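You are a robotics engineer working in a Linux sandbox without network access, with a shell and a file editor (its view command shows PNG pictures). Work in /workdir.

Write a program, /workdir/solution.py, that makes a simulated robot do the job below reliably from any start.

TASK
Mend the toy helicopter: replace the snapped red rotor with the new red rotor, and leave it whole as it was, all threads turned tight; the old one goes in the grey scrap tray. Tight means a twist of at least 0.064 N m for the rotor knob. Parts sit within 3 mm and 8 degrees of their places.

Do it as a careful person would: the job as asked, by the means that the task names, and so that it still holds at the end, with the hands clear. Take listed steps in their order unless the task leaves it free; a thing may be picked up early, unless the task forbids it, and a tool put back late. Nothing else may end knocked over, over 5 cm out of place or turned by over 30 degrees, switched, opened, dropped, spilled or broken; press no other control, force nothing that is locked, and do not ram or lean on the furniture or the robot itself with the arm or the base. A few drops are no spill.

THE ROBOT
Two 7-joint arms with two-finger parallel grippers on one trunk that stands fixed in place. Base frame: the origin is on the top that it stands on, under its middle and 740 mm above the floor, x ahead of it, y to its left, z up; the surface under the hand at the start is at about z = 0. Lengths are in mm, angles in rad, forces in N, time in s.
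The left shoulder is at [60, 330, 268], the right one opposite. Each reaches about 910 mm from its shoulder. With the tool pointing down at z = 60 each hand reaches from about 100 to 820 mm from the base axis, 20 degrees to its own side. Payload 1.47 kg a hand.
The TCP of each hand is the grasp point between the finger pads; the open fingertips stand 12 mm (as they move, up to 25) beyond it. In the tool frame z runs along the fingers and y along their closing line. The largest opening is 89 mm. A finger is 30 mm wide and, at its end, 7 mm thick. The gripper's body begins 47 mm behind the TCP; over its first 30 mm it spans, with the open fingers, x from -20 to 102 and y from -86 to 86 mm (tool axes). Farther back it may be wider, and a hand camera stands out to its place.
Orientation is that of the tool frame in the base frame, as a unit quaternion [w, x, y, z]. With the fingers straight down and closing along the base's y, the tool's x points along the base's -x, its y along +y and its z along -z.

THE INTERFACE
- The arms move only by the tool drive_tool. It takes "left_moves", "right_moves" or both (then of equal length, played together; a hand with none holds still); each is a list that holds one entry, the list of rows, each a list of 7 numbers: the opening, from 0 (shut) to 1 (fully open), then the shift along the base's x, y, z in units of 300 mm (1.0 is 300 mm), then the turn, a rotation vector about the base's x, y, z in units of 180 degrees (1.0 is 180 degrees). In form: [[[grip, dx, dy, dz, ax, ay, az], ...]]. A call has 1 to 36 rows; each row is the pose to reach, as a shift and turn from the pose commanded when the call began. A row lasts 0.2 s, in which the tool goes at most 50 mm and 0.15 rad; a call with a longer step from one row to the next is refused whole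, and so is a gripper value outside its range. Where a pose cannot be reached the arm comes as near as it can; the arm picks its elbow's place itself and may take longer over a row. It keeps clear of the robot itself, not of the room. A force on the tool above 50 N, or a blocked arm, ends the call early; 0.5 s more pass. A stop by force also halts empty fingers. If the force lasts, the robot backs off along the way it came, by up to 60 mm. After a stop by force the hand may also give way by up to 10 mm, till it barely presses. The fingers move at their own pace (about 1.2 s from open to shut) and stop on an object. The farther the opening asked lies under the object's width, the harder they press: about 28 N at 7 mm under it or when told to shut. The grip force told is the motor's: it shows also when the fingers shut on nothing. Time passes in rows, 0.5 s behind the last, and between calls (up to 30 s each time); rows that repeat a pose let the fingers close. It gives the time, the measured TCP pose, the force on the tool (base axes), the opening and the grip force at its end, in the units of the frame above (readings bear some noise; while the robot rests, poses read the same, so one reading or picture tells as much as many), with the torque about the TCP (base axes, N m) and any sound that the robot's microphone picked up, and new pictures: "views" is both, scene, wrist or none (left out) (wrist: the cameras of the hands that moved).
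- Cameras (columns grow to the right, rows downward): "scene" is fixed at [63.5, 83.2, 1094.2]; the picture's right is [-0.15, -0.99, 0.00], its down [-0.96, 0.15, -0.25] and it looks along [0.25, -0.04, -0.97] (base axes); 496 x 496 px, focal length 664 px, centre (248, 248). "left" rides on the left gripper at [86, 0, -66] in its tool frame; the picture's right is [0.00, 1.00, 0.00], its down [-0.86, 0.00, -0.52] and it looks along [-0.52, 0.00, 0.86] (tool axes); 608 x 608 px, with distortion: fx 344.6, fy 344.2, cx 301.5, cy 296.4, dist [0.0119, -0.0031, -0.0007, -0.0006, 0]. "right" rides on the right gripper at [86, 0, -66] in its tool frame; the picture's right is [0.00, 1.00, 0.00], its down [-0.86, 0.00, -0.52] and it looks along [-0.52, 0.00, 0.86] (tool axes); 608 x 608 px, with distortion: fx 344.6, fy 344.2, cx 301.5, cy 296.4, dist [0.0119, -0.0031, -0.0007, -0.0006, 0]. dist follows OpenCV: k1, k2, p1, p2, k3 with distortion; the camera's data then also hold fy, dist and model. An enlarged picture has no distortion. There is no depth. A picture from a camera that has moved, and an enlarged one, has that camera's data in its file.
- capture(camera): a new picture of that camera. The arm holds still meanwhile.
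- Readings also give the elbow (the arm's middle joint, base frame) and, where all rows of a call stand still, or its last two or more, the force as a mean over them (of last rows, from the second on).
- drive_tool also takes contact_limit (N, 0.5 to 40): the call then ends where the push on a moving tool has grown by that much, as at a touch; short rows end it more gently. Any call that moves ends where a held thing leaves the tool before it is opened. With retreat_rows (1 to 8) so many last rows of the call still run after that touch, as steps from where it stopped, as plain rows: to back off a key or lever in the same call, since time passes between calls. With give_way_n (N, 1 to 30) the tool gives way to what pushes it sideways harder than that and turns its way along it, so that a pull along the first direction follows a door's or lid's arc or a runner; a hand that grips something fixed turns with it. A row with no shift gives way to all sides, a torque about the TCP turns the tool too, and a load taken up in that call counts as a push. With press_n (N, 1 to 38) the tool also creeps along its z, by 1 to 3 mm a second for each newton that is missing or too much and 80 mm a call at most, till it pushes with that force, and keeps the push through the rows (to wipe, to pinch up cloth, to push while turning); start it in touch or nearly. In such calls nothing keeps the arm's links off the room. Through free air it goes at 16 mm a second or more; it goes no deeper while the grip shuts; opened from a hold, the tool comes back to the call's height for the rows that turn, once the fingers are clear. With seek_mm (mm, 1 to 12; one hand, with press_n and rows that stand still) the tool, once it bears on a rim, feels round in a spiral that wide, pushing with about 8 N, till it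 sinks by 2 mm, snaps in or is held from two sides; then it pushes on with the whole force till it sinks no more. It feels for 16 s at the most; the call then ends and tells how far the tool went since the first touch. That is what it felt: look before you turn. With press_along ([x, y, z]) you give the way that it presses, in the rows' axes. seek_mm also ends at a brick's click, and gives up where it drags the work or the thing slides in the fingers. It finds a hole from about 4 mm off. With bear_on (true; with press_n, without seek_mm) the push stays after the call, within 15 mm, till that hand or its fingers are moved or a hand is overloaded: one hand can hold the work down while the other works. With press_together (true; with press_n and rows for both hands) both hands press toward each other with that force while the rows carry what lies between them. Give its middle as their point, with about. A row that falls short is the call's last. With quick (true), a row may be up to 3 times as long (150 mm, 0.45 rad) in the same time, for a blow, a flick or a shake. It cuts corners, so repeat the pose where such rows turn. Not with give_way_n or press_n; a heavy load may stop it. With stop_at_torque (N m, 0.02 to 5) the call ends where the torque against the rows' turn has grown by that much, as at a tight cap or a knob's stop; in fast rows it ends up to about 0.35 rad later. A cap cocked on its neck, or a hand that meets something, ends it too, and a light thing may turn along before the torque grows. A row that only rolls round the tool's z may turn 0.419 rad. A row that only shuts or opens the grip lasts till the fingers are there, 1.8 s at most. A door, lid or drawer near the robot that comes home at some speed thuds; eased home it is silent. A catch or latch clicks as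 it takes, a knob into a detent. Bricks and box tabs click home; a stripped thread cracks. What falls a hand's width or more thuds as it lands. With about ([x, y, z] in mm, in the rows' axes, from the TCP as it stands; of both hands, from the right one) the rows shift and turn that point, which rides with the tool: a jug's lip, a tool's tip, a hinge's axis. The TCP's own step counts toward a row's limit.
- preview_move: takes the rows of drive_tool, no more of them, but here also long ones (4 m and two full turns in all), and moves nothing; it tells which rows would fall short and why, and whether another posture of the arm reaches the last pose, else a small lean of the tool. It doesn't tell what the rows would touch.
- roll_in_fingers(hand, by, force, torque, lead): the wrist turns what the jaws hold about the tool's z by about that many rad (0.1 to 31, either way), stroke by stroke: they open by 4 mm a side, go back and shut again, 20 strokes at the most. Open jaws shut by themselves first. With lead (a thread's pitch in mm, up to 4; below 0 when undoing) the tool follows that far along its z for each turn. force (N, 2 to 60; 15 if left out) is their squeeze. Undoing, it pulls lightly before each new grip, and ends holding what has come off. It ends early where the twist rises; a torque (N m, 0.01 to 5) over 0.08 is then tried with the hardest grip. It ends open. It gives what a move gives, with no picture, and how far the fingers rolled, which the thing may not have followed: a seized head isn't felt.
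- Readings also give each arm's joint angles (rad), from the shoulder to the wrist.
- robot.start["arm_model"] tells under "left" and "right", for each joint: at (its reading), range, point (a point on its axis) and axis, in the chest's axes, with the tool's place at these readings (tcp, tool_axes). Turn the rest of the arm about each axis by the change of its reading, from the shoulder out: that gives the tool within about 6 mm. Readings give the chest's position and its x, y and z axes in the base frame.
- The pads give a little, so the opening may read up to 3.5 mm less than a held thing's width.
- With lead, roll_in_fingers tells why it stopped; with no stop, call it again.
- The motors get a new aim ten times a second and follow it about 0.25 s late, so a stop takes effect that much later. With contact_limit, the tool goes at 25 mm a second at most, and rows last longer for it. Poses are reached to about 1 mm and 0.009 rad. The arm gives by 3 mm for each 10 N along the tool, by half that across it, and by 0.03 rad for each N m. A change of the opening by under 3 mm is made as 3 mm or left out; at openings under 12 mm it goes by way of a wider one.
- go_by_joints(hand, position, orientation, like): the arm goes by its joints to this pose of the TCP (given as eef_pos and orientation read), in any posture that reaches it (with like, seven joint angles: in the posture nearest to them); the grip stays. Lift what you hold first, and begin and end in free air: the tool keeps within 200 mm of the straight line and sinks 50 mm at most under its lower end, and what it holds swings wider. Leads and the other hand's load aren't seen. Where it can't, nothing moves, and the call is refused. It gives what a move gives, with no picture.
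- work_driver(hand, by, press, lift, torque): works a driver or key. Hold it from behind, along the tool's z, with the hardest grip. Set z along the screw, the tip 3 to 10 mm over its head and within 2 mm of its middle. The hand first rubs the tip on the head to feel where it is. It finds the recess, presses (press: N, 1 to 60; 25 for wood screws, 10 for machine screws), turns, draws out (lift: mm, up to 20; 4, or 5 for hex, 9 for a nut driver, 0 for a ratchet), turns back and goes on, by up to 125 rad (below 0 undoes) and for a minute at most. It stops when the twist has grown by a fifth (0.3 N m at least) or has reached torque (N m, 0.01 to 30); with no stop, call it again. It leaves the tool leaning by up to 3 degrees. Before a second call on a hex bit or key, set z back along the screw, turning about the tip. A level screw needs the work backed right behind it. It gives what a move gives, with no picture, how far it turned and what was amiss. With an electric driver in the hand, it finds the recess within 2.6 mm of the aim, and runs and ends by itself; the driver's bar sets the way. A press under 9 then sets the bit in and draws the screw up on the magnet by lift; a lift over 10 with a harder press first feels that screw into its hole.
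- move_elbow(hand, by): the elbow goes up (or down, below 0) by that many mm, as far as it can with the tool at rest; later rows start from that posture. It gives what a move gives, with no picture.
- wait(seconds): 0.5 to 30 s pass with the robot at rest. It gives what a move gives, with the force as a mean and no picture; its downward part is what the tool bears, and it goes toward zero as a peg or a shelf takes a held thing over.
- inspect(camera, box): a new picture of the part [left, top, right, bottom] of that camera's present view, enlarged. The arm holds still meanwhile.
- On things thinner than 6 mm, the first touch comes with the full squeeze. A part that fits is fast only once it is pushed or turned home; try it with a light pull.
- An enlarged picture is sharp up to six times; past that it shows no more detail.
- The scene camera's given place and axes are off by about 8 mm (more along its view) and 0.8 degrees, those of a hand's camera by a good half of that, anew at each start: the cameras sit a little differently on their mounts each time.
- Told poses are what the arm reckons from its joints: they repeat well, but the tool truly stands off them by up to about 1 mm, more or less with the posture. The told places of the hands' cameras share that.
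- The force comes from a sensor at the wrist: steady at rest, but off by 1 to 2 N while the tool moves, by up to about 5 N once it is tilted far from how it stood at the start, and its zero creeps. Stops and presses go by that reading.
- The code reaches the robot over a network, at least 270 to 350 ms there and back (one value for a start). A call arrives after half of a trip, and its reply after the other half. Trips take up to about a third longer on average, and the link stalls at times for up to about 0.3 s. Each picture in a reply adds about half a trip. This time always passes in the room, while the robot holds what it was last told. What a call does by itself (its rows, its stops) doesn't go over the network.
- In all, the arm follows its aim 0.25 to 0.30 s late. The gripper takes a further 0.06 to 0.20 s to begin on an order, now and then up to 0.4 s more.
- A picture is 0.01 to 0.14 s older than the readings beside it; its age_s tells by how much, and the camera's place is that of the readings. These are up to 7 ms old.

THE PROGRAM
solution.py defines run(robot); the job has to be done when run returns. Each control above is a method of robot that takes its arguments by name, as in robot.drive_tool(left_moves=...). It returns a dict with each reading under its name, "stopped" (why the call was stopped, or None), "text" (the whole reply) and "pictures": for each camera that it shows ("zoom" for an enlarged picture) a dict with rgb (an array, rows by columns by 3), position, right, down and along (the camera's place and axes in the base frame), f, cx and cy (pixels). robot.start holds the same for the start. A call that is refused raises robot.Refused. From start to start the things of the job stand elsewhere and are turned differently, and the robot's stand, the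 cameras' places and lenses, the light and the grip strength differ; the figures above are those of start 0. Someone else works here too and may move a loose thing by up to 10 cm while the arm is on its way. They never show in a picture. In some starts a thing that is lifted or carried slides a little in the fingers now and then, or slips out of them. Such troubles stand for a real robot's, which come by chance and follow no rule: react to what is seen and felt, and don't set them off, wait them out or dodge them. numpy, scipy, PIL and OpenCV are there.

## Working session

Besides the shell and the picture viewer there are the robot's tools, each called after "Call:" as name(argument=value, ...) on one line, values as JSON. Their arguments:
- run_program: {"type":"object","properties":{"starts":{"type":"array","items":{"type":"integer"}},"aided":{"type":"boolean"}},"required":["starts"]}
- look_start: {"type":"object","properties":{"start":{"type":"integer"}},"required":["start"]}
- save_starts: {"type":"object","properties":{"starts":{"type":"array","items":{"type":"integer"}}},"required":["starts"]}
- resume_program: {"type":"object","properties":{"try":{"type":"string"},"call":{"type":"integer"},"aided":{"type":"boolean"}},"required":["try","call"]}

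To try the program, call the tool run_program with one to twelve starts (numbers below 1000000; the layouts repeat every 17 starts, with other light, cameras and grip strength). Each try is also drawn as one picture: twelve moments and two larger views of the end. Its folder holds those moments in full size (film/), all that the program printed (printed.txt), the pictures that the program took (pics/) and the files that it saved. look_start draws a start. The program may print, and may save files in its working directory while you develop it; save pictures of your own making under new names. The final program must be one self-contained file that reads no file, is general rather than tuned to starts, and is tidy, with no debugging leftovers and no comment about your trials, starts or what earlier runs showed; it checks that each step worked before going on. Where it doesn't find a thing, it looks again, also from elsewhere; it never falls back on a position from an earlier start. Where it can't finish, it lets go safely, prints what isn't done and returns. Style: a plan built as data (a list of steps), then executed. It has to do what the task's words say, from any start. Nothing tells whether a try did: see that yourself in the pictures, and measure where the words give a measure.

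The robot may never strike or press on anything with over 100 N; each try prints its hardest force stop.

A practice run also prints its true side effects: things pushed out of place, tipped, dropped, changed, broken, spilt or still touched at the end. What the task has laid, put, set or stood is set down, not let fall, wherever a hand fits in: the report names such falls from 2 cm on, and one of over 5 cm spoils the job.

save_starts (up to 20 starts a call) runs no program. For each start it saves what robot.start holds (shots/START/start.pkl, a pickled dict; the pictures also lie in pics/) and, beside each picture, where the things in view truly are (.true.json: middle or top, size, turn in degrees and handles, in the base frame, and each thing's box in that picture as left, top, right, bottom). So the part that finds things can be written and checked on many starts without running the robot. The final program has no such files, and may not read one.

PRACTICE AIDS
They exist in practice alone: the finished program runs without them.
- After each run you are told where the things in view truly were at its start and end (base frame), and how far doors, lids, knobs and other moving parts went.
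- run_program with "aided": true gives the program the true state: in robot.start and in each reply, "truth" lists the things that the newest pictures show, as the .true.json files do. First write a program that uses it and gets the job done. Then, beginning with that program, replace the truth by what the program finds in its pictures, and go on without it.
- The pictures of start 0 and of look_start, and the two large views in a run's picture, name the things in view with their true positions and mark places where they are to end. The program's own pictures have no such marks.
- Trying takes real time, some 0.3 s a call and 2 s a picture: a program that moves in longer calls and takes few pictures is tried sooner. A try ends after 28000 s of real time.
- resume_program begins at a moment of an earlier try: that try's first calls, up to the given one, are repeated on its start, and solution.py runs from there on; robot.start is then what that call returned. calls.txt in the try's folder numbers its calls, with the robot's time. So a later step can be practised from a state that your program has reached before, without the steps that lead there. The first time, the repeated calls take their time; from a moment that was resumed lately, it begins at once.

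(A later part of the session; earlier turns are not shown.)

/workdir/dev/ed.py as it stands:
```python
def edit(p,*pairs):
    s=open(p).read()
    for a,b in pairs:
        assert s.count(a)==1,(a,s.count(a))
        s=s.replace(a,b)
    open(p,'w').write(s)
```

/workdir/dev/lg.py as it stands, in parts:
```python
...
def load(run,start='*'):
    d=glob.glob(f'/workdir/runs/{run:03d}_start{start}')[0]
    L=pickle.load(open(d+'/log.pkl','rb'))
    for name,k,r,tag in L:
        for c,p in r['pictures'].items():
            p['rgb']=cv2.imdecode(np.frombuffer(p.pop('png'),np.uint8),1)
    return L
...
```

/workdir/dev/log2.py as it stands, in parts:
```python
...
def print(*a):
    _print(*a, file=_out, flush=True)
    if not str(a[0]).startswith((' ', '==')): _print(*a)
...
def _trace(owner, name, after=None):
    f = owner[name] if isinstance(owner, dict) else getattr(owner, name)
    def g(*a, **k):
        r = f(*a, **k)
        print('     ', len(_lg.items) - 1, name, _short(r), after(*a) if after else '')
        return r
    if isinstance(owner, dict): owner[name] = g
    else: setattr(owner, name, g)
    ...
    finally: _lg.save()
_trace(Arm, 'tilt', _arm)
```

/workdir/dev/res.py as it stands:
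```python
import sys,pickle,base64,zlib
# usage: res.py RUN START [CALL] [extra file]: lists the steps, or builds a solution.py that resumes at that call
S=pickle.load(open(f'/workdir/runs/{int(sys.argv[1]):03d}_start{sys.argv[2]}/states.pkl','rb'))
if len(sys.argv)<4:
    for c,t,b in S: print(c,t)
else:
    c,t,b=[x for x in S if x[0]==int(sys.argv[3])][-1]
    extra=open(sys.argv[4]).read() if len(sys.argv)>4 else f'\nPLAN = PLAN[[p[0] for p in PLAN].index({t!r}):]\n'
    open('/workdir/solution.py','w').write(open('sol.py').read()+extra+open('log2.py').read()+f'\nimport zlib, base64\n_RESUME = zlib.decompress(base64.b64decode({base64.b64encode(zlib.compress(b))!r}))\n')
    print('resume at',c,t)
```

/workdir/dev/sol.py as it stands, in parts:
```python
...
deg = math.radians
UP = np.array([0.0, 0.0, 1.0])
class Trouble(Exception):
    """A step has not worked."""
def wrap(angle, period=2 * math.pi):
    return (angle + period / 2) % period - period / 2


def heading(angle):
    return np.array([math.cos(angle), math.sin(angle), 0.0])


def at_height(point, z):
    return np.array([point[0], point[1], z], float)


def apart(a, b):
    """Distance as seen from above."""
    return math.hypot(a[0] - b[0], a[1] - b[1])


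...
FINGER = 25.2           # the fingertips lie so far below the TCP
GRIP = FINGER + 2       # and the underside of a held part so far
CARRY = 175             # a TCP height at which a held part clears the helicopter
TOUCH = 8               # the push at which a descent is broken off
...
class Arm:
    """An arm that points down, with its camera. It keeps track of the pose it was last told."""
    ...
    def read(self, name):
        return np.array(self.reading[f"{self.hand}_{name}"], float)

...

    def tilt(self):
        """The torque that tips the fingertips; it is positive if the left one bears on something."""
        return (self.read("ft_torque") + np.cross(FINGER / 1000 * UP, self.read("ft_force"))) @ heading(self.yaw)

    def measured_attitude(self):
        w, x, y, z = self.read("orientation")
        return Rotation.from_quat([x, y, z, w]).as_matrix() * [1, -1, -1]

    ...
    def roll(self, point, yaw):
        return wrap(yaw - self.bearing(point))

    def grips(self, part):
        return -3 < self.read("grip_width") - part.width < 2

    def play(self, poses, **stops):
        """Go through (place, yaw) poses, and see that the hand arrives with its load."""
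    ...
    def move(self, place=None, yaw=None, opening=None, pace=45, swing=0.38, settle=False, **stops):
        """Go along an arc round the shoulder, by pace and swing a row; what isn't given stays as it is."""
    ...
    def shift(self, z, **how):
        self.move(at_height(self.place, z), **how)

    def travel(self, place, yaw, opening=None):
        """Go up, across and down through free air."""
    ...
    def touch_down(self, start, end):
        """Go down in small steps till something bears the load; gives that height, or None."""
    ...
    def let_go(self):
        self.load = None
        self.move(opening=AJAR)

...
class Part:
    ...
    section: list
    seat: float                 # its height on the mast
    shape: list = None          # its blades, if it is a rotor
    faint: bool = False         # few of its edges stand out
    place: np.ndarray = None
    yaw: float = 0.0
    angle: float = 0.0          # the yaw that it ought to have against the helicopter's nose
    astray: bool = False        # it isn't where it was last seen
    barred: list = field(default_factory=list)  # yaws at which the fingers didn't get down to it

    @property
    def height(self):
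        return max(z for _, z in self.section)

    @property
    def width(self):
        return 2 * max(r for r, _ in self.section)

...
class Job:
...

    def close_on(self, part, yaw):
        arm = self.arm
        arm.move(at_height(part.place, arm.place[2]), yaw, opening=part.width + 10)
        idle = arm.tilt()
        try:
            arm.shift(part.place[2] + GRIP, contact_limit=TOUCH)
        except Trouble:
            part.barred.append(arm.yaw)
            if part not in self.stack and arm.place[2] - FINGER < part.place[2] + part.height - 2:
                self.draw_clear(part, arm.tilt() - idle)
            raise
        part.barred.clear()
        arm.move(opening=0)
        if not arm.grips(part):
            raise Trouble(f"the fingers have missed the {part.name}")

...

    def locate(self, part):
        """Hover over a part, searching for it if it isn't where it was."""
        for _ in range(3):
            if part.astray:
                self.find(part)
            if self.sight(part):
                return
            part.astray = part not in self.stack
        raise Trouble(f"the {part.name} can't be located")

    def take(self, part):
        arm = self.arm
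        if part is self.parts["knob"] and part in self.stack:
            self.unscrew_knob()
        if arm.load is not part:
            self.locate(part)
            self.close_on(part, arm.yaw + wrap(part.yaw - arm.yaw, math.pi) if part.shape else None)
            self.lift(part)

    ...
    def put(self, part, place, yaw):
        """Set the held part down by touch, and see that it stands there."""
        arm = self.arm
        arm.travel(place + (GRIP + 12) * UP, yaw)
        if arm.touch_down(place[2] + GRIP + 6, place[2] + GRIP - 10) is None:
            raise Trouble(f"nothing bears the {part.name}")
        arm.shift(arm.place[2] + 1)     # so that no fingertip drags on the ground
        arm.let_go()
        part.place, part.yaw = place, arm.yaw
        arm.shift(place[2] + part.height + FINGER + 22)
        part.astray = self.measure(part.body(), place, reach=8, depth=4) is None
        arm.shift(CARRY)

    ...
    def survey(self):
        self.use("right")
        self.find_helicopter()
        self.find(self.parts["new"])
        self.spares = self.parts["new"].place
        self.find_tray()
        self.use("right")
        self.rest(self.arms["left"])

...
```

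```bash
cd /workdir/dev && cat > x4.py <<'E'

def run(robot):
    for h in ('left', 'right'):
        if h not in robot.start['pictures']: robot.start['pictures'][h] = robot.capture(camera=h)['pictures'][h]
    arm = Arm(robot, 'right')
    def truth():
        return [t for t in robot.capture(camera='right')['truth'] if t['name'] == NAME][0]
    def say(w): t = truth(); print(w, t['centre'], t['yaw'], t['tilt'], 'F', arm.read('ft_force')); return t
    t = say('start'); D, h = SIZE
    def pose(t):
        a = deg(t['yaw'] + 90); a = min(a, a + math.pi, key=lambda b: abs(arm.roll(t['centre'], b)))
        return at_height(t['centre'], 0), a
    # 1: push near the top
    c, a = pose(t)
    arm.travel(c - (15 + h / 2 + 6) * heading(a) + (D - 2.5 + FINGER) * UP, a, 0)
    arm.move(arm.place + 24 * heading(a), pace=4); arm.shift(80); t = say('pushed')
    if t['tilt'] not in range(60, 120): return
    # 2: roll under the fingertips
    c, a = pose(t)
    arm.travel(c + (D + 6 + FINGER) * UP, a, 0)
    z = arm.touch_down(D + 3 + FINGER, D - 6 + FINGER); print('touch', z)
    arm.shift(z - 1)
    p = arm.place
    arm.play([(p + (h - h * math.cos(q) + D * math.sin(q)) * heading(a) + (h * math.sin(q) + D * math.cos(q) - D) * UP, a) for q in np.linspace(0, 1.1, 12)])
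    print(arm.read('ft_force')); arm.shift(80); t = say('rolled')
E
(cat sol.py; echo "NAME='yellow rotor'; SIZE=22,14"; cat x4.py) > ../solution.py
```

```text
(no output)
```

Call:
resume_program(try="035_start30", call=465, aided=true)

```text
start 30: the program ran to its end; ended at 887 s after 22 calls; force stops 0; side effects: none; picture: runs/036_start30/film.png
truly, at the start (base frame, mm): toy helicopter middle [330.0, 130.0, 61.0], turned -69.0 degrees; new red rotor middle [306.0, -100.0, 11.0], turned -91.0 degrees; rotor spacer middle [344.0, 95.0, 88.0], turned -69.0 degrees; yellow rotor middle [344.0, 95.0, 103.0], turned 39.0 degrees; rotor knob middle [344.0, 95.0, 119.0], turned -69.0 degrees; snapped red rotor middle [334.0, 107.0, 73.0], turned -49.0 degrees; heli tray left top [321.0, 425.0, 4.0], turned -99.0 degrees; helicopter leaflet middle [536.0, -139.0, 133.0], turned -88.0 degrees; teal painting t-shirt middle [513.0, 220.0, 37.0], its own corners (two of the hem, then the upper outer ends) [[433.0, 221.0, 2.0], [507.0, 232.0, 1.0], [562.0, 127.0, 1.0], [459.0, 303.0, 1.0]], the middle of its top edge [598.0, 207.0, 5.0], 19% lying open; grey scrap tray middle [321.0, 425.0, 10.0], turned -99.0 degrees; cream spares tray middle [306.0, -100.0, 7.0], turned -91.0 degrees
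truly, at the end (base frame, mm): toy helicopter middle [324.0, 113.0, 61.0], turned -45.0 degrees; new red rotor middle [350.0, 87.0, 73.0], turned -24.0 degrees; yellow rotor middle [181.0, -70.0, 10.0], turned 90.0 degrees; snapped red rotor middle [321.0, 410.0, 11.0], turned 81.0 degrees; heli tray left top [321.0, 425.0, 4.0], turned -99.0 degrees; cream spares tray middle [306.0, -100.0, 7.0], turned -91.0 degrees; helicopter leaflet middle [536.0, -139.0, 133.0], turned -88.0 degrees; grey scrap tray middle [321.0, 425.0, 10.0], turned -99.0 degrees; teal painting t-shirt middle [513.0, 220.0, 37.0], its own corners (two of the hem, then the upper outer ends) [[433.0, 221.0, 2.0], [507.0, 232.0, 1.0], [562.0, 127.0, 1.0], [459.0, 303.0, 1.0]], the middle of its top edge [598.0, 207.0, 5.0], 19% lying open
start [161.0, -70.0, 10.0] 90.0 90 F [ 0.   0.3 -0.2]
pushed [179.0, -70.0, 10.0] 90.0 90 F [-0.3  0.4 -0.2]
touch 45.4
[-0.2  0.3  0. ]
rolled [181.0, -70.0, 10.0] 90.0 90 F [-0.4  0.6 -0.4]
```

```bash
cd /workdir/dev && (cat sol.py; echo "NAME='rotor spacer'; SIZE=18,16"; cat x4.py) > ../solution.py
```

```text
(no output)
```

Call:
resume_program(try="035_start19", call=421, aided=true)

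```text
start 19: the program ran to its end; ended at 809 s after 22 calls; force stops 0; side effects: none; picture: runs/037_start19/film.png
truly, at the start (base frame, mm): toy helicopter middle [229.0, 83.0, 61.0], turned -143.0 degrees; new red rotor middle [334.0, -196.0, 11.0], turned -92.0 degrees; rotor spacer middle [199.0, 61.0, 88.0], turned -143.0 degrees; yellow rotor middle [199.0, 61.0, 103.0], turned -35.0 degrees; rotor knob middle [199.0, 61.0, 119.0], turned -143.0 degrees; snapped red rotor middle [208.0, 74.0, 73.0], turned -123.0 degrees; heli tray left top [374.0, 358.0, 4.0], turned -86.0 degrees; grey scrap tray middle [374.0, 358.0, 10.0], turned -86.0 degrees; teal painting t-shirt middle [563.0, 170.0, 37.0], its own corners (two of the hem, then the upper outer ends) [[483.0, 171.0, 2.0], [557.0, 182.0, 1.0], [612.0, 77.0, 1.0], [509.0, 253.0, 1.0]], the middle of its top edge [647.0, 157.0, 5.0], 19% lying open; cream spares tray middle [334.0, -196.0, 7.0], turned -92.0 degrees; helicopter leaflet middle [562.0, -238.0, 133.0], turned -102.0 degrees
truly, at the end (base frame, mm): toy helicopter middle [206.0, 98.0, 61.0], turned -116.0 degrees; new red rotor middle [189.0, 65.0, 73.0], turned -97.0 degrees; rotor spacer middle [349.0, 167.0, 9.0], turned -63.0 degrees; yellow rotor middle [361.0, 11.0, 7.0], turned 15.0 degrees; rotor knob middle [360.0, 110.0, 8.0], turned -87.0 degrees; snapped red rotor middle [380.0, 344.0, 11.0], turned 96.0 degrees; heli tray left top [374.0, 358.0, 4.0], turned -86.0 degrees; grey scrap tray middle [374.0, 358.0, 10.0], turned -86.0 degrees; teal painting t-shirt middle [563.0, 170.0, 37.0], its own corners (two of the hem, then the upper outer ends) [[483.0, 171.0, 2.0], [557.0, 182.0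, 1.0], [612.0, 77.0, 1.0], [509.0, 253.0, 1.0]], the middle of its top edge [647.0, 157.0, 5.0], 19% lying open; cream spares tray middle [334.0, -196.0, 7.0], turned -92.0 degrees; rickshaw wheel middle [311.0, 230.0, -320.0], turned -90.0 degrees; rickshaw chassis middle [369.0, 62.0, -320.0], turned -90.0 degrees; rickshaw wheel middle [311.0, 300.0, -320.0], turned -90.0 degrees; cream parts tray middle [369.0, 335.0, -323.0], turned -90.0 degrees; rickshaw wheel middle [311.0, 370.0, -320.0], turned -90.0 degrees
start [333.0, 159.0, 9.0] -63.0 90 F [-0.3 -0.3 -0.8]
pushed [349.0, 167.0, 9.0] -63.0 90 F [ 0.   0.  -0.9]
touch 41.5
[-0.4 -0.1 -0.6]
rolled [349.0, 167.0, 9.0] -63.0 90 F [-0.5  0.  -0.5]
```

```bash
cd /workdir/dev && python3 res.py 34 116 | grep -i "new rotor" ; cat > x5.py <<'E'

def _to_rim(job, gap, side):
    arm, part = job.arm, job.parts['new']
    job.locate(part)
    T = {t['name']: t for t in arm.robot.capture(camera='right')['truth']}
    tray = T['cream spares tray']; print('   TEST', T['new red rotor']['centre'], tray['centre'], tray['size'])
    arm.move(at_height(part.place, arm.place[2]), arm.yaw + wrap(part.yaw - arm.yaw, math.pi), opening=32)
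    arm.shift(15.5 + FINGER); arm.move(opening=0)
    arm.move(at_height(np.array(tray['centre']) + side * (min(tray['size'][:2]) / 2 - 4 - 11 - gap) * heading(deg(tray['yaw'] + 90)), arm.place[2]), pace=8)
    arm.let_go(); arm.shift(CARRY); part.astray = True
def _take(job):
    job.take(job.parts['new']); job.put(job.parts['new'], np.array([320, -52, 4.]), deg(-91))
PLAN = [s for gap, side in ((1, 1), (5, -1), (9, 1), (13, -1)) for s in (('to the rim', _to_rim, gap, side), ('take', _take))]
E
python3 res.py 34 116 $(python3 res.py 34 116 | grep "mount the new rotor" | head -1 | cut -d' ' -f1) x5.py
```

```text
0 find the helicopter, the new rotor and the scrap tray
286 mount the new rotor
313 turn the new rotor true
resume at 286 mount the new rotor
```

Call:
resume_program(try="034_start116", call=286, aided=true)

```text
start 116: the program ran to its end; ended at 851 s after 150 calls; force stops 0; side effects: none; picture: runs/038_start116/film.png
truly, at the start (base frame, mm): toy helicopter middle [266.0, 147.0, 61.0], turned -166.0 degrees; new red rotor middle [320.0, -52.0, 11.0], turned -91.0 degrees; rotor spacer middle [230.0, 138.0, 88.0], turned -166.0 degrees; yellow rotor middle [230.0, 138.0, 103.0], turned -58.0 degrees; rotor knob middle [230.0, 138.0, 119.0], turned -166.0 degrees; snapped red rotor middle [243.0, 147.0, 73.0], turned -146.0 degrees; heli tray left top [325.0, 452.0, 4.0], turned -97.0 degrees; helicopter leaflet middle [514.0, -101.0, 133.0], turned -93.0 degrees; cream spares tray middle [320.0, -52.0, 7.0], turned -91.0 degrees; teal painting t-shirt middle [513.0, 271.0, 37.0], its own corners (two of the hem, then the upper outer ends) [[433.0, 272.0, 2.0], [507.0, 282.0, 1.0], [562.0, 177.0, 1.0], [459.0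, 354.0, 1.0]], the middle of its top edge [597.0, 257.0, 5.0], 19% lying open; grey scrap tray middle [325.0, 452.0, 10.0], turned -97.0 degrees
truly, at the end (base frame, mm): toy helicopter middle [248.0, 156.0, 61.0], turned -148.0 degrees; new red rotor middle [319.0, -53.0, 7.0], turned 89.0 degrees; rotor spacer middle [319.0, -289.0, 8.0], turned -18.0 degrees; yellow rotor middle [96.0, -76.0, 7.0], turned 120.0 degrees; rotor knob middle [319.0, -229.0, 8.0], turned -55.0 degrees; snapped red rotor middle [326.0, 437.0, 11.0], turned 83.0 degrees; heli tray left top [325.0, 452.0, 4.0], turned -97.0 degrees; cream spares tray middle [211.0, -55.0, 7.0], turned -88.0 degrees; helicopter leaflet middle [514.0, -101.0, 133.0], turned -93.0 degrees; grey scrap tray middle [325.0, 452.0, 10.0], turned -97.0 degrees; teal painting t-shirt middle [513.0, 271.0, 37.0], its own corners (two of the hem, then the upper outer ends) [[433.0, 272.0, 2.0], [507.0, 282.0, 1.0], [562.0, 177.0, 1.0], [459.0, 354.0, 1.0]], the middle of its top edge [597.0, 257.0, 5.0], 19% lying open
The helicopter is mended.
```

```bash
cd /workdir/dev && cp sol.py ../solution.py; grep -E "^==|TEST|tilt|close_on|truth|!!" ../runs/038_start116/trace.txt | sed -E 's/helicopter \[[^;]*;//; s/; spacer.*//' | cut -c1-130
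```

```text
== to the rim call 1 t 0
   TEST [320.0, -52.0, 11.0] [320.0, -52.0, 7.0] [240.0, 140.0, 14.0]
   truth:  new [375, -54, 11] y-92 t0
== take call 12 t 577.7
      19 tilt 0.14 z 63.2 F [-0.8, 0.0, 0.4] Tz 0.02 w 31.9
      21 close_on None z 30.9 F [-1.5, -0.2, 2.1] Tz 0.04 w 23.9
   truth:  new [319, -54, 11] y-91 t2
== to the rim call 35 t 627.3
   TEST [319.0, -54.0, 11.0] [262.0, -51.0, 9.0] [240.0, 140.0, 14.0]
   truth:  new [212, -51, 13] y-91 t2
== take call 45 t 645.8
      52 tilt -0.06 z 63.7 F [-0.3, 0.3, -0.1] Tz 0.02 w 32.3
      54 close_on None z 30.5 F [-0.7, 0.2, 0.0] Tz 0.02 w 21.2
   truth:  new [320, -54, 7] y90 t0
== to the rim call 75 t 710.8
   TEST [320.0, -54.0, 7.0] [211.0, -55.0, 7.0] [240.0, 140.0, 14.0]
   truth:  new [320, -54, 7] y90 t0
== take call 85 t 728.1
      91 tilt 0.15 z 63.0 F [-0.8, 0.2, -0.3] Tz 0.02 w 32.3
      93 close_on None z 26.9 F [-0.3, 0.4, 0.0] Tz 0.03 w 20.8
   truth:  new [319, -53, 7] y89 t0
== to the rim call 112 t 778.8
   TEST [319.0, -53.0, 7.0] [211.0, -55.0, 7.0] [240.0, 140.0, 14.0]
   truth:  new [319, -53, 7] y89 t0
== take call 122 t 798.7
      128 tilt 0.13 z 63.0 F [-0.7, 0.1, 0.0] Tz 0.02 w 31.5
      130 close_on None z 27.2 F [-0.5, -0.1, 0.2] Tz 0.01 w 20.8
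   truth:  new [319, -53, 7] y89 t0
```

```bash
cd /workdir/dev && cat > c8.py <<'E'
import pickle,glob,numpy as np,collections
W=collections.defaultdict(list)
for f in sorted(glob.glob('../runs/02[78]*/log.pkl')+glob.glob('../runs/034*/log.pkl')):
    for n,k,r,t in pickle.load(open(f,'rb')):
        for h in('left','right'):
            if h+'_moves' in k and k[h+'_moves'][0][-1][0]==0 and r[h+'_grip_width']>5:
                w=r[h+'_grip_width']; W[min((18,22,28.2),key=lambda x:abs(x-1-w))].append(w)
for k,v in W.items(): print(k,len(v),np.percentile(v,[0,1,50,99,100]))
E
python3 c8.py; python3 - <<'E'
from ed import edit
s=open('src/70_job.py').read()
a=s.index('    def close_on('); b=s.index('    def locate(')
edit('src/70_job.py',(s[a:b],'''    def close_on(self, part, higher=0.0):
        arm = self.arm
        yaw = arm.yaw + wrap(part.yaw - arm.yaw, math.pi) if part.shape else None
        arm.move(at_height(part.place, arm.place[2]), yaw, opening=part.width + 10)
        part.barred.append(arm.yaw)
        arm.shift(part.place[2] + GRIP + higher, contact_limit=TOUCH)
        arm.move(opening=0)
        if not arm.grips(part):
            raise Trouble(f"the fingers have missed the {part.name}")
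        part.barred.clear()

    def draw_back(self, part):
        """Slide a part by its very top toward its berth, away from what hinders the fingers."""
        self.close_on(part, higher=part.height - 4.5)
        part.place = part.place + 20 * at_height(part.berth - part.place, 0) / apart(part.berth, part.place)
        self.arm.move(at_height(part.place, self.arm.place[2]), pace=5)
        self.arm.let_go()
        self.arm.shift(CARRY)

'''),
("""            self.close_on(part, arm.yaw + wrap(part.yaw - arm.yaw, math.pi) if part.shape else None)
""","""            if part.barred and part not in self.stack and part.berth is not None and apart(part.berth, part.place) > 20:
                self.draw_back(part)
                self.locate(part)
            self.close_on(part)
"""),
("""    barred: list = field(default_factory=list)  # yaws at which the fingers didn't get down to it
""","""    berth: np.ndarray = None    # where it was first seen lying, or last put
    barred: list = field(default_factory=list)  # yaws at which the fingers didn't get hold of it
"""),
("        part.place, part.yaw = place, arm.yaw\n","        part.place, part.berth, part.yaw = place, place, arm.yaw\n"),
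("""        self.spares = self.parts["new"].place
""","""        self.spares = self.parts["new"].berth = self.parts["new"].place
"""))
s=open('src/60_arm.py').read(); a=s.index('    def tilt('); b=s.index('    def measured_attitude(')
edit('src/60_arm.py',(s[a:b],''),('- part.width < 2','- part.width < 1'))
edit('log2.py',("_trace(Arm, 'tilt', _arm)\n",""))
edit('x5.py',("arm.let_go(); arm.shift(CARRY); part.astray = True","arm.let_go(); arm.shift(CARRY); part.astray = True; part.berth = job.spares"),("((1, 1), (5, -1), (9, 1), (13, -1))","((0, 1), (3, -1), (7, 1), (11, -1))"))
E
./mk.sh; awk 'length>120' sol.py; python3 res.py 34 116 286 x5.py
```

```text
28.2 3070 [27.1 27.1 27.6 28.1 28.1]
22 1238 [20.7 20.7 20.8 21.2 21.2]
18 581 [17.  17.  17.2 18.  18. ]
resume at 286 mount the new rotor
```

Call:
resume_program(try="034_start116", call=286, aided=true)

```text
start 116: the program ran to its end; ended at 978 s after 219 calls; force stops 0; side effects: none; picture: runs/039_start116/film.png
truly, at the start (base frame, mm): toy helicopter middle [266.0, 147.0, 61.0], turned -166.0 degrees; new red rotor middle [320.0, -52.0, 11.0], turned -91.0 degrees; rotor spacer middle [230.0, 138.0, 88.0], turned -166.0 degrees; yellow rotor middle [230.0, 138.0, 103.0], turned -58.0 degrees; rotor knob middle [230.0, 138.0, 119.0], turned -166.0 degrees; snapped red rotor middle [243.0, 147.0, 73.0], turned -146.0 degrees; heli tray left top [325.0, 452.0, 4.0], turned -97.0 degrees; helicopter leaflet middle [514.0, -101.0, 133.0], turned -93.0 degrees; cream spares tray middle [320.0, -52.0, 7.0], turned -91.0 degrees; teal painting t-shirt middle [513.0, 271.0, 37.0], its own corners (two of the hem, then the upper outer ends) [[433.0, 272.0, 2.0], [507.0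, 282.0, 1.0], [562.0, 177.0, 1.0], [459.0, 354.0, 1.0]], the middle of its top edge [597.0, 257.0, 5.0], 19% lying open; grey scrap tray middle [325.0, 452.0, 10.0], turned -97.0 degrees
truly, at the end (base frame, mm): toy helicopter middle [248.0, 156.0, 61.0], turned -148.0 degrees; new red rotor middle [320.0, -54.0, 11.0], turned -90.0 degrees; rotor spacer middle [319.0, -289.0, 8.0], turned -18.0 degrees; yellow rotor middle [159.0, -70.0, 7.0], turned 121.0 degrees; rotor knob middle [319.0, -229.0, 8.0], turned -55.0 degrees; snapped red rotor middle [326.0, 437.0, 11.0], turned 83.0 degrees; heli tray left top [325.0, 452.0, 4.0], turned -97.0 degrees; cream spares tray middle [324.0, -48.0, 7.0], turned -93.0 degrees; helicopter leaflet middle [514.0, -101.0, 133.0], turned -93.0 degrees; grey scrap tray middle [325.0, 452.0, 10.0], turned -97.0 degrees; teal painting t-shirt middle [513.0, 271.0, 37.0], its own corners (two of the hem, then the upper outer ends) [[433.0, 272.0, 2.0], [507.0, 282.0, 1.0], [562.0, 177.0, 1.0], [459.0, 354.0, 1.0]], the middle of its top edge [597.0, 257.0, 5.0], 19% lying open
take: the fingers have missed the new rotor
take: stopped in row 1 (right hand): the force on the tool changed by as much as was asked; the commanded pose now lies on the row's line, as far along as the tool got
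take: stopped in row 1 (right hand): the force on the tool changed by as much as was asked; the commanded pose now lies on the row's line, as far along as the tool got
take: stopped in row 1 (right hand): the force on the tool changed by as much as was asked; the commanded pose now lies on the row's line, as far along as the tool got
The helicopter is mended.
```

```bash
cd /workdir/dev && cp sol.py ../solution.py; grep -E "^==|TEST|close_on|truth|!!" ../runs/039_start116/trace.txt | sed -E 's/helicopter \[[^;]*;//; s/; spacer.*//' | cut -c1-130
```

```text
== to the rim call 1 t 0
   TEST [320.0, -52.0, 11.0] [320.0, -52.0, 7.0] [240.0, 140.0, 14.0]
   truth:  new [375, -53, 11] y-91 t0
== take call 12 t 577.7
   truth:  new [373, -53, 11] y-93 t0
== take call 25 t 609.2
      30 close_on None z 40.8 F [-0.6, 0.2, 0.2] Tz 0.03 w 20.8
      40 close_on None z 31.3 F [-0.4, 0.0, -0.1] Tz 0.03 w 20.8
   truth:  new [319, -52, 11] y89 t0
== to the rim call 57 t 673.3
   TEST [319.0, -52.0, 11.0] [316.0, -49.0, 7.0] [240.0, 140.0, 14.0]
   truth:  new [264, -47, 11] y89 t0
== take call 67 t 690.1
   !! call 75 stopped in row 1 (right hand): the force on the tool changed by as much as was asked; the commanded pose now lies on
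   truth:  new [265, -47, 11] y89 t0
== take call 79 t 715.4
      84 close_on None z 40.9 F [-0.6, 0.4, 0.2] Tz 0.02 w 20.8
      93 close_on None z 31.4 F [-0.6, 0.5, 0.2] Tz 0.03 w 20.8
   truth:  new [320, -53, 11] y89 t0
== to the rim call 111 t 773.5
   TEST [320.0, -53.0, 11.0] [317.0, -48.0, 7.0] [240.0, 140.0, 14.0]
   truth:  new [365, -51, 11] y89 t0
== take call 121 t 790.0
   !! call 129 stopped in row 1 (right hand): the force on the tool changed by as much as was asked; the commanded pose now lies o
   truth:  new [365, -50, 11] y89 t0
== take call 133 t 815.9
      138 close_on None z 40.5 F [-0.5, 0.3, 0.1] Tz 0.02 w 20.8
      148 close_on None z 31.0 F [-0.4, 0.3, 0.0] Tz 0.02 w 20.8
   truth:  new [320, -53, 11] y-90 t0
== to the rim call 165 t 879.8
   TEST [320.0, -53.0, 11.0] [323.0, -49.0, 7.0] [240.0, 140.0, 14.0]
   truth:  new [279, -47, 11] y-91 t0
== take call 175 t 896.7
   !! call 183 stopped in row 1 (right hand): the force on the tool changed by as much as was asked; the commanded pose now lies o
   truth:  new [280, -46, 11] y-91 t0
== take call 187 t 921.2
      192 close_on None z 40.3 F [-0.3, 0.4, 0.4] Tz 0.01 w 20.8
      201 close_on None z 30.7 F [-0.4, 0.4, 0.3] Tz 0.02 w 20.8
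   truth:  new [320, -54, 11] y-90 t0
```

```bash
cd /workdir && cp dev/sol.py solution.py && wc -l solution.py && python3 -m pyflakes solution.py 2>&1 | head; grep -c "_Log\|TEST" solution.py
```

```text
1265 solution.py
python3.13: No module named pyflakes
0
```

Call:
run_program(starts=[119,120,121,122,123,124,125,126,127], aided=false)

```text
start 119: the program ran to its end; ended at 871 s after 477 calls; force stops 0; side effects: none; picture: runs/040_start119/film.png
truly, at the start (base frame, mm): toy helicopter middle [178.0, -7.0, 61.0], turned -122.0 degrees; new red rotor middle [351.0, -154.0, 11.0], turned -81.0 degrees; yellow rotor middle [159.0, -38.0, 103.0], turned -14.0 degrees; rotor knob middle [159.0, -38.0, 119.0], turned -122.0 degrees; snapped red rotor middle [162.0, -23.0, 73.0], turned -102.0 degrees; heli tray left top [347.0, 234.0, 4.0], turned -98.0 degrees; helicopter leaflet middle [614.0, -196.0, 133.0], turned -95.0 degrees; cream spares tray middle [351.0, -154.0, 7.0], turned -81.0 degrees; grey scrap tray middle [347.0, 234.0, 10.0], turned -98.0 degrees; teal painting t-shirt middle [563.0, 170.0, 37.0], its own corners (two of the hem, then the upper outer ends) [[483.0, 171.0, 2.0], [557.0, 182.0, 1.0], [612.0, 77.0, 1.0], [509.0, 253.0, 1.0]], the middle of its top edge [647.0, 157.0, 5.0], 19% lying open
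truly, at the end (base frame, mm): toy helicopter middle [171.0, -11.0, 61.0], turned -129.0 degrees; new red rotor middle [148.0, -40.0, 73.0], turned -107.0 degrees; rotor spacer middle [148.0, -40.0, 88.0], turned -145.0 degrees; yellow rotor middle [148.0, -40.0, 103.0], turned -22.0 degrees; rotor knob middle [148.0, -40.0, 119.0], turned 87.0 degrees; snapped red rotor middle [351.0, 249.0, 11.0], turned -98.0 degrees; heli tray left top [347.0, 234.0, 4.0], turned -98.0 degrees; cream spares tray middle [351.0, -154.0, 7.0], turned -81.0 degrees; teal painting t-shirt middle [563.0, 170.0, 37.0], its own corners (two of the hem, then the upper outer ends) [[483.0, 171.0, 2.0], [557.0, 182.0, 1.0], [612.0, 77.0, 1.0], [509.0, 253.0, 1.0]], the middle of its top edge [647.0, 157.0, 5.0], 19% lying open; helicopter leaflet middle [614.0, -196.0, 133.0], turned -95.0 degrees; grey scrap tray middle [347.0, 234.0, 10.0], turned -98.0 degrees
The helicopter is mended.

start 120: the program ran to its end; ended at 944 s after 513 calls; force stops 0; side effects: none; picture: runs/040_start120/film.png
truly, at the start (base frame, mm): toy helicopter middle [223.0, 113.0, 61.0], turned -104.0 degrees; new red rotor middle [294.0, -145.0, 11.0], turned -99.0 degrees; yellow rotor middle [214.0, 77.0, 103.0], turned 3.0 degrees; rotor knob middle [214.0, 77.0, 119.0], turned -104.0 degrees; snapped red rotor middle [212.0, 92.0, 73.0], turned -84.0 degrees; heli tray left top [276.0, 414.0, 4.0], turned -105.0 degrees; helicopter leaflet middle [534.0, -175.0, 133.0], turned -86.0 degrees; grey scrap tray middle [276.0, 414.0, 10.0], turned -105.0 degrees; teal painting t-shirt middle [513.0, 220.0, 37.0], its own corners (two of the hem, then the upper outer ends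) [[433.0, 221.0, 2.0], [507.0, 232.0, 1.0], [562.0, 127.0, 1.0], [459.0, 303.0, 1.0]], the middle of its top edge [598.0, 207.0, 5.0], 19% lying open; cream spares tray middle [294.0, -145.0, 7.0], turned -99.0 degrees
truly, at the end (base frame, mm): toy helicopter middle [224.0, 112.0, 61.0], turned -104.0 degrees; new red rotor middle [215.0, 77.0, 73.0], turned 98.0 degrees; rotor spacer middle [216.0, 77.0, 88.0], turned -120.0 degrees; yellow rotor middle [215.0, 77.0, 103.0], turned 5.0 degrees; rotor knob middle [215.0, 77.0, 119.0], turned 114.0 degrees; snapped red rotor middle [274.0, 400.0, 11.0], turned 75.0 degrees; heli tray left top [276.0, 414.0, 4.0], turned -105.0 degrees; helicopter leaflet middle [534.0, -175.0, 133.0], turned -86.0 degrees; cream spares tray middle [294.0, -145.0, 7.0], turned -99.0 degrees; grey scrap tray middle [276.0, 414.0, 10.0], turned -105.0 degrees; teal painting t-shirt middle [513.0, 220.0, 37.0], its own corners (two of the hem, then the upper outer ends) [[433.0, 221.0, 2.0], [507.0, 232.0, 1.0], [562.0, 127.0, 1.0], [459.0, 303.0, 1.0]], the middle of its top edge [598.0, 207.0, 5.0], 19% lying open
The helicopter is mended.

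start 121: the program ran to its end; ended at 1021 s after 528 calls; force stops 0; side effects: none; picture: runs/040_start121/film.png
truly, at the start (base frame, mm): toy helicopter middle [229.0, 84.0, 61.0], turned -143.0 degrees; new red rotor middle [334.0, -196.0, 11.0], turned -92.0 degrees; rotor spacer middle [199.0, 61.0, 88.0], turned -143.0 degrees; yellow rotor middle [199.0, 61.0, 103.0], turned -35.0 degrees; rotor knob middle [199.0, 61.0, 119.0], turned -143.0 degrees; snapped red rotor middle [208.0, 74.0, 73.0], turned -123.0 degrees; heli tray left top [374.0, 358.0, 4.0], turned -86.0 degrees; helicopter leaflet middle [562.0, -238.0, 133.0], turned -101.0 degrees; grey scrap tray middle [374.0, 358.0, 10.0], turned -86.0 degrees; teal painting t-shirt middle [563.0, 171.0, 37.0], its own corners (two of the hem, then the upper outer ends) [[483.0, 172.0, 2.0], [557.0, 182.0, 1.0], [612.0, 77.0, 1.0], [509.0, 254.0, 1.0]], the middle of its top edge [647.0, 157.0, 5.0], 19% lying open; cream spares tray middle [334.0, -196.0, 7.0], turned -92.0 degrees
truly, at the end (base frame, mm): toy helicopter middle [230.0, 84.0, 61.0], turned -143.0 degrees; new red rotor middle [200.0, 62.0, 73.0], turned -123.0 degrees; rotor spacer middle [200.0, 62.0, 88.0], turned 34.0 degrees; yellow rotor middle [201.0, 62.0, 103.0], turned 143.0 degrees; rotor knob middle [200.0, 62.0, 119.0], turned 83.0 degrees; snapped red rotor middle [378.0, 344.0, 11.0], turned 94.0 degrees; heli tray left top [374.0, 358.0, 4.0], turned -86.0 degrees; helicopter leaflet middle [562.0, -238.0, 133.0], turned -101.0 degrees; cream spares tray middle [334.0, -196.0, 7.0], turned -92.0 degrees; grey scrap tray middle [374.0, 358.0, 10.0], turned -86.0 degrees; teal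 painting t-shirt middle [563.0, 171.0, 37.0], its own corners (two of the hem, then the upper outer ends) [[483.0, 172.0, 2.0], [557.0, 182.0, 1.0], [612.0, 77.0, 1.0], [509.0, 254.0, 1.0]], the middle of its top edge [647.0, 157.0, 5.0], 19% lying open
The helicopter is mended.

start 122: the program ran to its end; ended at 934 s after 508 calls; force stops 0; side effects: none; picture: runs/040_start122/film.png
truly, at the start (base frame, mm): toy helicopter middle [229.0, 94.0, 61.0], turned -97.0 degrees; new red rotor middle [309.0, -196.0, 11.0], turned -88.0 degrees; rotor spacer middle [225.0, 58.0, 88.0], turned -97.0 degrees; yellow rotor middle [225.0, 58.0, 103.0], turned 11.0 degrees; rotor knob middle [225.0, 58.0, 119.0], turned -97.0 degrees; snapped red rotor middle [221.0, 73.0, 73.0], turned -77.0 degrees; heli tray left top [277.0, 375.0, 4.0], turned -56.0 degrees; grey scrap tray middle [277.0, 375.0, 10.0], turned -56.0 degrees; teal painting t-shirt middle [513.0, 220.0, 37.0], its own corners (two of the hem, then the upper outer ends) [[433.0, 221.0, 2.0], [507.0, 232.0, 1.0], [562.0, 127.0, 1.0], [459.0, 303.0, 1.0]], the middle of its top edge [598.0, 207.0, 5.0], 19% lying open; helicopter leaflet middle [552.0, -196.0, 133.0], turned -99.0 degrees; cream spares tray middle [309.0, -196.0, 7.0], turned -88.0 degrees
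truly, at the end (base frame, mm): toy helicopter middle [231.0, 85.0, 61.0], turned -99.0 degrees; new red rotor middle [225.0, 49.0, 73.0], turned -78.0 degrees; rotor spacer middle [225.0, 49.0, 88.0], turned -97.0 degrees; yellow rotor middle [225.0, 48.0, 103.0], turned 9.0 degrees; rotor knob middle [225.0, 49.0, 119.0], turned 122.0 degrees; snapped red rotor middle [272.0, 389.0, 11.0], turned -56.0 degrees; heli tray left top [277.0, 375.0, 4.0], turned -56.0 degrees; helicopter leaflet middle [552.0, -196.0, 133.0], turned -99.0 degrees; cream spares tray middle [309.0, -196.0, 7.0], turned -88.0 degrees; teal painting t-shirt middle [513.0, 220.0, 37.0], its own corners (two of the hem, then the upper outer ends) [[433.0, 221.0, 2.0], [507.0, 232.0, 1.0], [562.0, 127.0, 1.0], [459.0, 303.0, 1.0]], the middle of its top edge [598.0, 207.0, 5.0], 19% lying open; grey scrap tray middle [277.0, 375.0, 10.0], turned -56.0 degrees
The helicopter is mended.

start 123: the program ran to its end; ended at 950 s after 508 calls; force stops 0; side effects: none; picture: runs/040_start123/film.png
truly, at the start (base frame, mm): toy helicopter middle [285.0, 152.0, 61.0], turned -141.0 degrees; new red rotor middle [363.0, -134.0, 11.0], turned -89.0 degrees; yellow rotor middle [256.0, 128.0, 103.0], turned -33.0 degrees; rotor knob middle [256.0, 128.0, 119.0], turned -141.0 degrees; snapped red rotor middle [264.0, 141.0, 73.0], turned -121.0 degrees; heli tray left top [344.0, 447.0, 4.0], turned -93.0 degrees; helicopter leaflet middle [597.0, -65.0, 133.0], turned -86.0 degrees; grey scrap tray middle [344.0, 447.0, 10.0], turned -93.0 degrees; teal painting t-shirt middle [563.0, 271.0, 37.0], its own corners (two of the hem, then the upper outer ends)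 [[483.0, 272.0, 2.0], [557.0, 282.0, 1.0], [612.0, 177.0, 1.0], [509.0, 354.0, 1.0]], the middle of its top edge [647.0, 257.0, 5.0], 19% lying open; cream spares tray middle [363.0, -134.0, 7.0], turned -89.0 degrees
truly, at the end (base frame, mm): toy helicopter middle [284.0, 142.0, 61.0], turned -141.0 degrees; new red rotor middle [256.0, 119.0, 73.0], turned -119.0 degrees; rotor spacer middle [255.0, 119.0, 88.0], turned 38.0 degrees; yellow rotor middle [255.0, 119.0, 103.0], turned -32.0 degrees; rotor knob middle [255.0, 119.0, 119.0], turned 80.0 degrees; snapped red rotor middle [346.0, 432.0, 11.0], turned 87.0 degrees; heli tray left top [344.0, 447.0, 4.0], turned -93.0 degrees; grey scrap tray middle [344.0, 447.0, 10.0], turned -93.0 degrees; cream spares tray middle [363.0, -134.0, 7.0], turned -89.0 degrees; teal painting t-shirt middle [563.0, 271.0, 37.0], its own corners (two of the hem, then the upper outer ends) [[483.0, 272.0, 2.0], [557.0, 282.0, 1.0], [612.0, 177.0, 1.0], [509.0, 354.0, 1.0]], the middle of its top edge [647.0, 257.0, 5.0], 19% lying open; helicopter leaflet middle [597.0, -65.0, 133.0], turned -86.0 degrees
The helicopter is mended.

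start 124: the program ran to its end; ended at 995 s after 530 calls; force stops 0; side effects: none; picture: runs/040_start124/film.png
truly, at the start (base frame, mm): toy helicopter middle [195.0, 117.0, 61.0], turned -41.0 degrees; new red rotor middle [355.0, -230.0, 11.0], turned -74.0 degrees; yellow rotor middle [223.0, 93.0, 103.0], turned 67.0 degrees; rotor knob middle [223.0, 93.0, 119.0], turned -41.0 degrees; snapped red rotor middle [208.0, 98.0, 73.0], turned -21.0 degrees; heli tray left top [315.0, 368.0, 4.0], turned -80.0 degrees; helicopter leaflet middle [575.0, -166.0, 133.0], turned -89.0 degrees; cream spares tray middle [355.0, -230.0, 7.0], turned -74.0 degrees; teal painting t-shirt middle [563.0, 170.0, 37.0], its own corners (two of the hem, then the upper outer ends) [[483.0, 171.0, 2.0], [557.0, 182.0, 1.0], [612.0, 77.0, 1.0], [509.0, 253.0, 1.0]], the middle of its top edge [647.0, 157.0, 5.0], 19% lying open; grey scrap tray middle [315.0, 368.0, 10.0], turned -80.0 degrees
truly, at the end (base frame, mm): toy helicopter middle [204.0, 115.0, 61.0], turned -48.0 degrees; new red rotor middle [229.0, 88.0, 73.0], turned 153.0 degrees; rotor spacer middle [229.0, 88.0, 88.0], turned 130.0 degrees; yellow rotor middle [229.0, 88.0, 103.0], turned 60.0 degrees; rotor knob middle [229.0, 88.0, 119.0], turned 161.0 degrees; snapped red rotor middle [314.0, 381.0, 11.0], turned -80.0 degrees; heli tray left top [315.0, 368.0, 4.0], turned -80.0 degrees; cream spares tray middle [355.0, -230.0, 7.0], turned -74.0 degrees; helicopter leaflet middle [575.0, -166.0, 133.0], turned -89.0 degrees; grey scrap tray middle [315.0, 368.0, 10.0], turned -80.0 degrees
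mount the yellow rotor: the yellow rotor has slipped out of the fingers
The helicopter is mended.

start 125: the program ran to its end; ended at 927 s after 512 calls; force stops 0; side effects: none; picture: runs/040_start125/film.png
truly, at the start (base frame, mm): toy helicopter middle [262.0, 130.0, 61.0], turned -94.0 degrees; new red rotor middle [248.0, -143.0, 11.0], turned -90.0 degrees; yellow rotor middle [259.0, 93.0, 103.0], turned 14.0 degrees; rotor knob middle [259.0, 93.0, 119.0], turned -94.0 degrees; snapped red rotor middle [255.0, 108.0, 73.0], turned -74.0 degrees; heli tray left top [269.0, 405.0, 4.0], turned -101.0 degrees; teal painting t-shirt middle [463.0, 271.0, 37.0], its own corners (two of the hem, then the upper outer ends) [[383.0, 272.0, 2.0], [457.0, 282.0, 1.0], [512.0, 177.0, 1.0], [409.0, 354.0, 1.0]], the middle of its top edge [547.0, 257.0, 5.0], 19% lying open; helicopter leaflet middle [496.0, -154.0, 133.0], turned -87.0 degrees; grey scrap tray middle [269.0, 405.0, 10.0], turned -101.0 degrees; cream spares tray middle [248.0, -143.0, 7.0], turned -90.0 degrees
truly, at the end (base frame, mm): toy helicopter middle [262.0, 129.0, 61.0], turned -94.0 degrees; new red rotor middle [259.0, 92.0, 73.0], turned -73.0 degrees; rotor spacer middle [259.0, 93.0, 88.0], turned -91.0 degrees; yellow rotor middle [259.0, 92.0, 103.0], turned 14.0 degrees; rotor knob middle [259.0, 92.0, 119.0], turned 120.0 degrees; snapped red rotor middle [268.0, 391.0, 11.0], turned 79.0 degrees; heli tray left top [269.0, 405.0, 4.0], turned -101.0 degrees; helicopter leaflet middle [496.0, -154.0, 133.0], turned -87.0 degrees; teal painting t-shirt middle [463.0, 271.0, 37.0], its own corners (two of the hem, then the upper outer ends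) [[383.0, 272.0, 2.0], [457.0, 282.0, 1.0], [512.0, 177.0, 1.0], [409.0, 354.0, 1.0]], the middle of its top edge [547.0, 257.0, 5.0], 19% lying open; cream spares tray middle [248.0, -143.0, 7.0], turned -90.0 degrees; grey scrap tray middle [269.0, 405.0, 10.0], turned -101.0 degrees
The helicopter is mended.

start 126: the program ran to its end; ended at 910 s after 498 calls; force stops 0; side effects: none; picture: runs/040_start126/film.png
truly, at the start (base frame, mm): toy helicopter middle [204.0, -175.0, 61.0], turned -107.0 degrees; new red rotor middle [236.0, -415.0, 11.0], turned -112.0 degrees; rotor spacer middle [194.0, -210.0, 88.0], turned -107.0 degrees; yellow rotor middle [194.0, -210.0, 103.0], turned 1.0 degrees; rotor knob middle [194.0, -210.0, 119.0], turned -107.0 degrees; snapped red rotor middle [193.0, -194.0, 73.0], turned -87.0 degrees; helicopter leaflet middle [503.0, -425.0, 133.0], turned -90.0 degrees; cream spares tray middle [236.0, -415.0, 7.0], turned -112.0 degrees; teal painting t-shirt middle [463.0, -29.0, 37.0], its own corners (two of the hem, then the upper outer ends) [[383.0, -28.0, 2.0], [457.0, -18.0, 1.0], [512.0, -123.0, 1.0], [409.0, 54.0, 1.0]], the middle of its top edge [547.0, -43.0, 5.0], 19% lying open
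truly, at the end (base frame, mm): toy helicopter middle [205.0, -175.0, 61.0], turned -106.0 degrees; new red rotor middle [194.0, -210.0, 73.0], turned 97.0 degrees; rotor spacer middle [194.0, -210.0, 88.0], turned -101.0 degrees; yellow rotor middle [194.0, -210.0, 103.0], turned 4.0 degrees; rotor knob middle [194.0, -210.0, 119.0], turned 124.0 degrees; snapped red rotor middle [201.0, 163.0, 11.0], turned -78.0 degrees; heli tray left top [199.0, 146.0, 4.0], turned -78.0 degrees; helicopter leaflet middle [503.0, -425.0, 133.0], turned -90.0 degrees; cream spares tray middle [236.0, -415.0, 7.0], turned -112.0 degrees; teal painting t-shirt middle [463.0, -29.0, 37.0], its own corners (two of the hem, then the upper outer ends) [[383.0, -28.0, 2.0], [457.0, -18.0, 1.0], [512.0, -123.0, 1.0], [409.0, 54.0, 1.0]], the middle of its top edge [547.0, -43.0, 5.0], 19% lying open
The helicopter is mended.

start 127: the program ran to its end; ended at 891 s after 487 calls; force stops 0; side effects: none; picture: runs/040_start127/film.png
truly, at the start (base frame, mm): toy helicopter middle [187.0, 13.0, 61.0], turned -122.0 degrees; new red rotor middle [279.0, -242.0, 11.0], turned -99.0 degrees; yellow rotor middle [168.0, -19.0, 103.0], turned -14.0 degrees; rotor knob middle [168.0, -19.0, 119.0], turned -122.0 degrees; snapped red rotor middle [171.0, -4.0, 73.0], turned -102.0 degrees; heli tray left top [298.0, 309.0, 4.0], turned -76.0 degrees; helicopter leaflet middle [538.0, -215.0, 133.0], turned -83.0 degrees; teal painting t-shirt middle [513.0, 120.0, 37.0], its own corners (two of the hem, then the upper outer ends) [[433.0, 121.0, 2.0], [507.0, 132.0, 1.0], [562.0, 27.0, 1.0], [459.0, 203.0, 1.0]], the middle of its top edge [597.0, 107.0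, 5.0], 19% lying open; cream spares tray middle [279.0, -242.0, 7.0], turned -99.0 degrees; grey scrap tray middle [298.0, 309.0, 10.0], turned -76.0 degrees
truly, at the end (base frame, mm): toy helicopter middle [201.0, 0.0, 61.0], turned -126.0 degrees; new red rotor middle [180.0, -30.0, 73.0], turned -106.0 degrees; rotor spacer middle [179.0, -30.0, 88.0], turned -130.0 degrees; yellow rotor middle [180.0, -30.0, 103.0], turned -16.0 degrees; rotor knob middle [179.0, -30.0, 119.0], turned 82.0 degrees; snapped red rotor middle [297.0, 323.0, 11.0], turned -77.0 degrees; heli tray left top [298.0, 309.0, 4.0], turned -76.0 degrees; helicopter leaflet middle [538.0, -215.0, 133.0], turned -83.0 degrees; cream spares tray middle [279.0, -242.0, 7.0], turned -99.0 degrees; grey scrap tray middle [298.0, 309.0, 10.0], turned -76.0 degrees; teal painting t-shirt middle [513.0, 120.0, 37.0], its own corners (two of the hem, then the upper outer ends) [[433.0, 121.0, 2.0], [507.0, 132.0, 1.0], [562.0, 27.0, 1.0], [459.0, 203.0, 1.0]], the middle of its top edge [597.0, 107.0, 5.0], 19% lying open
The helicopter is mended.
```

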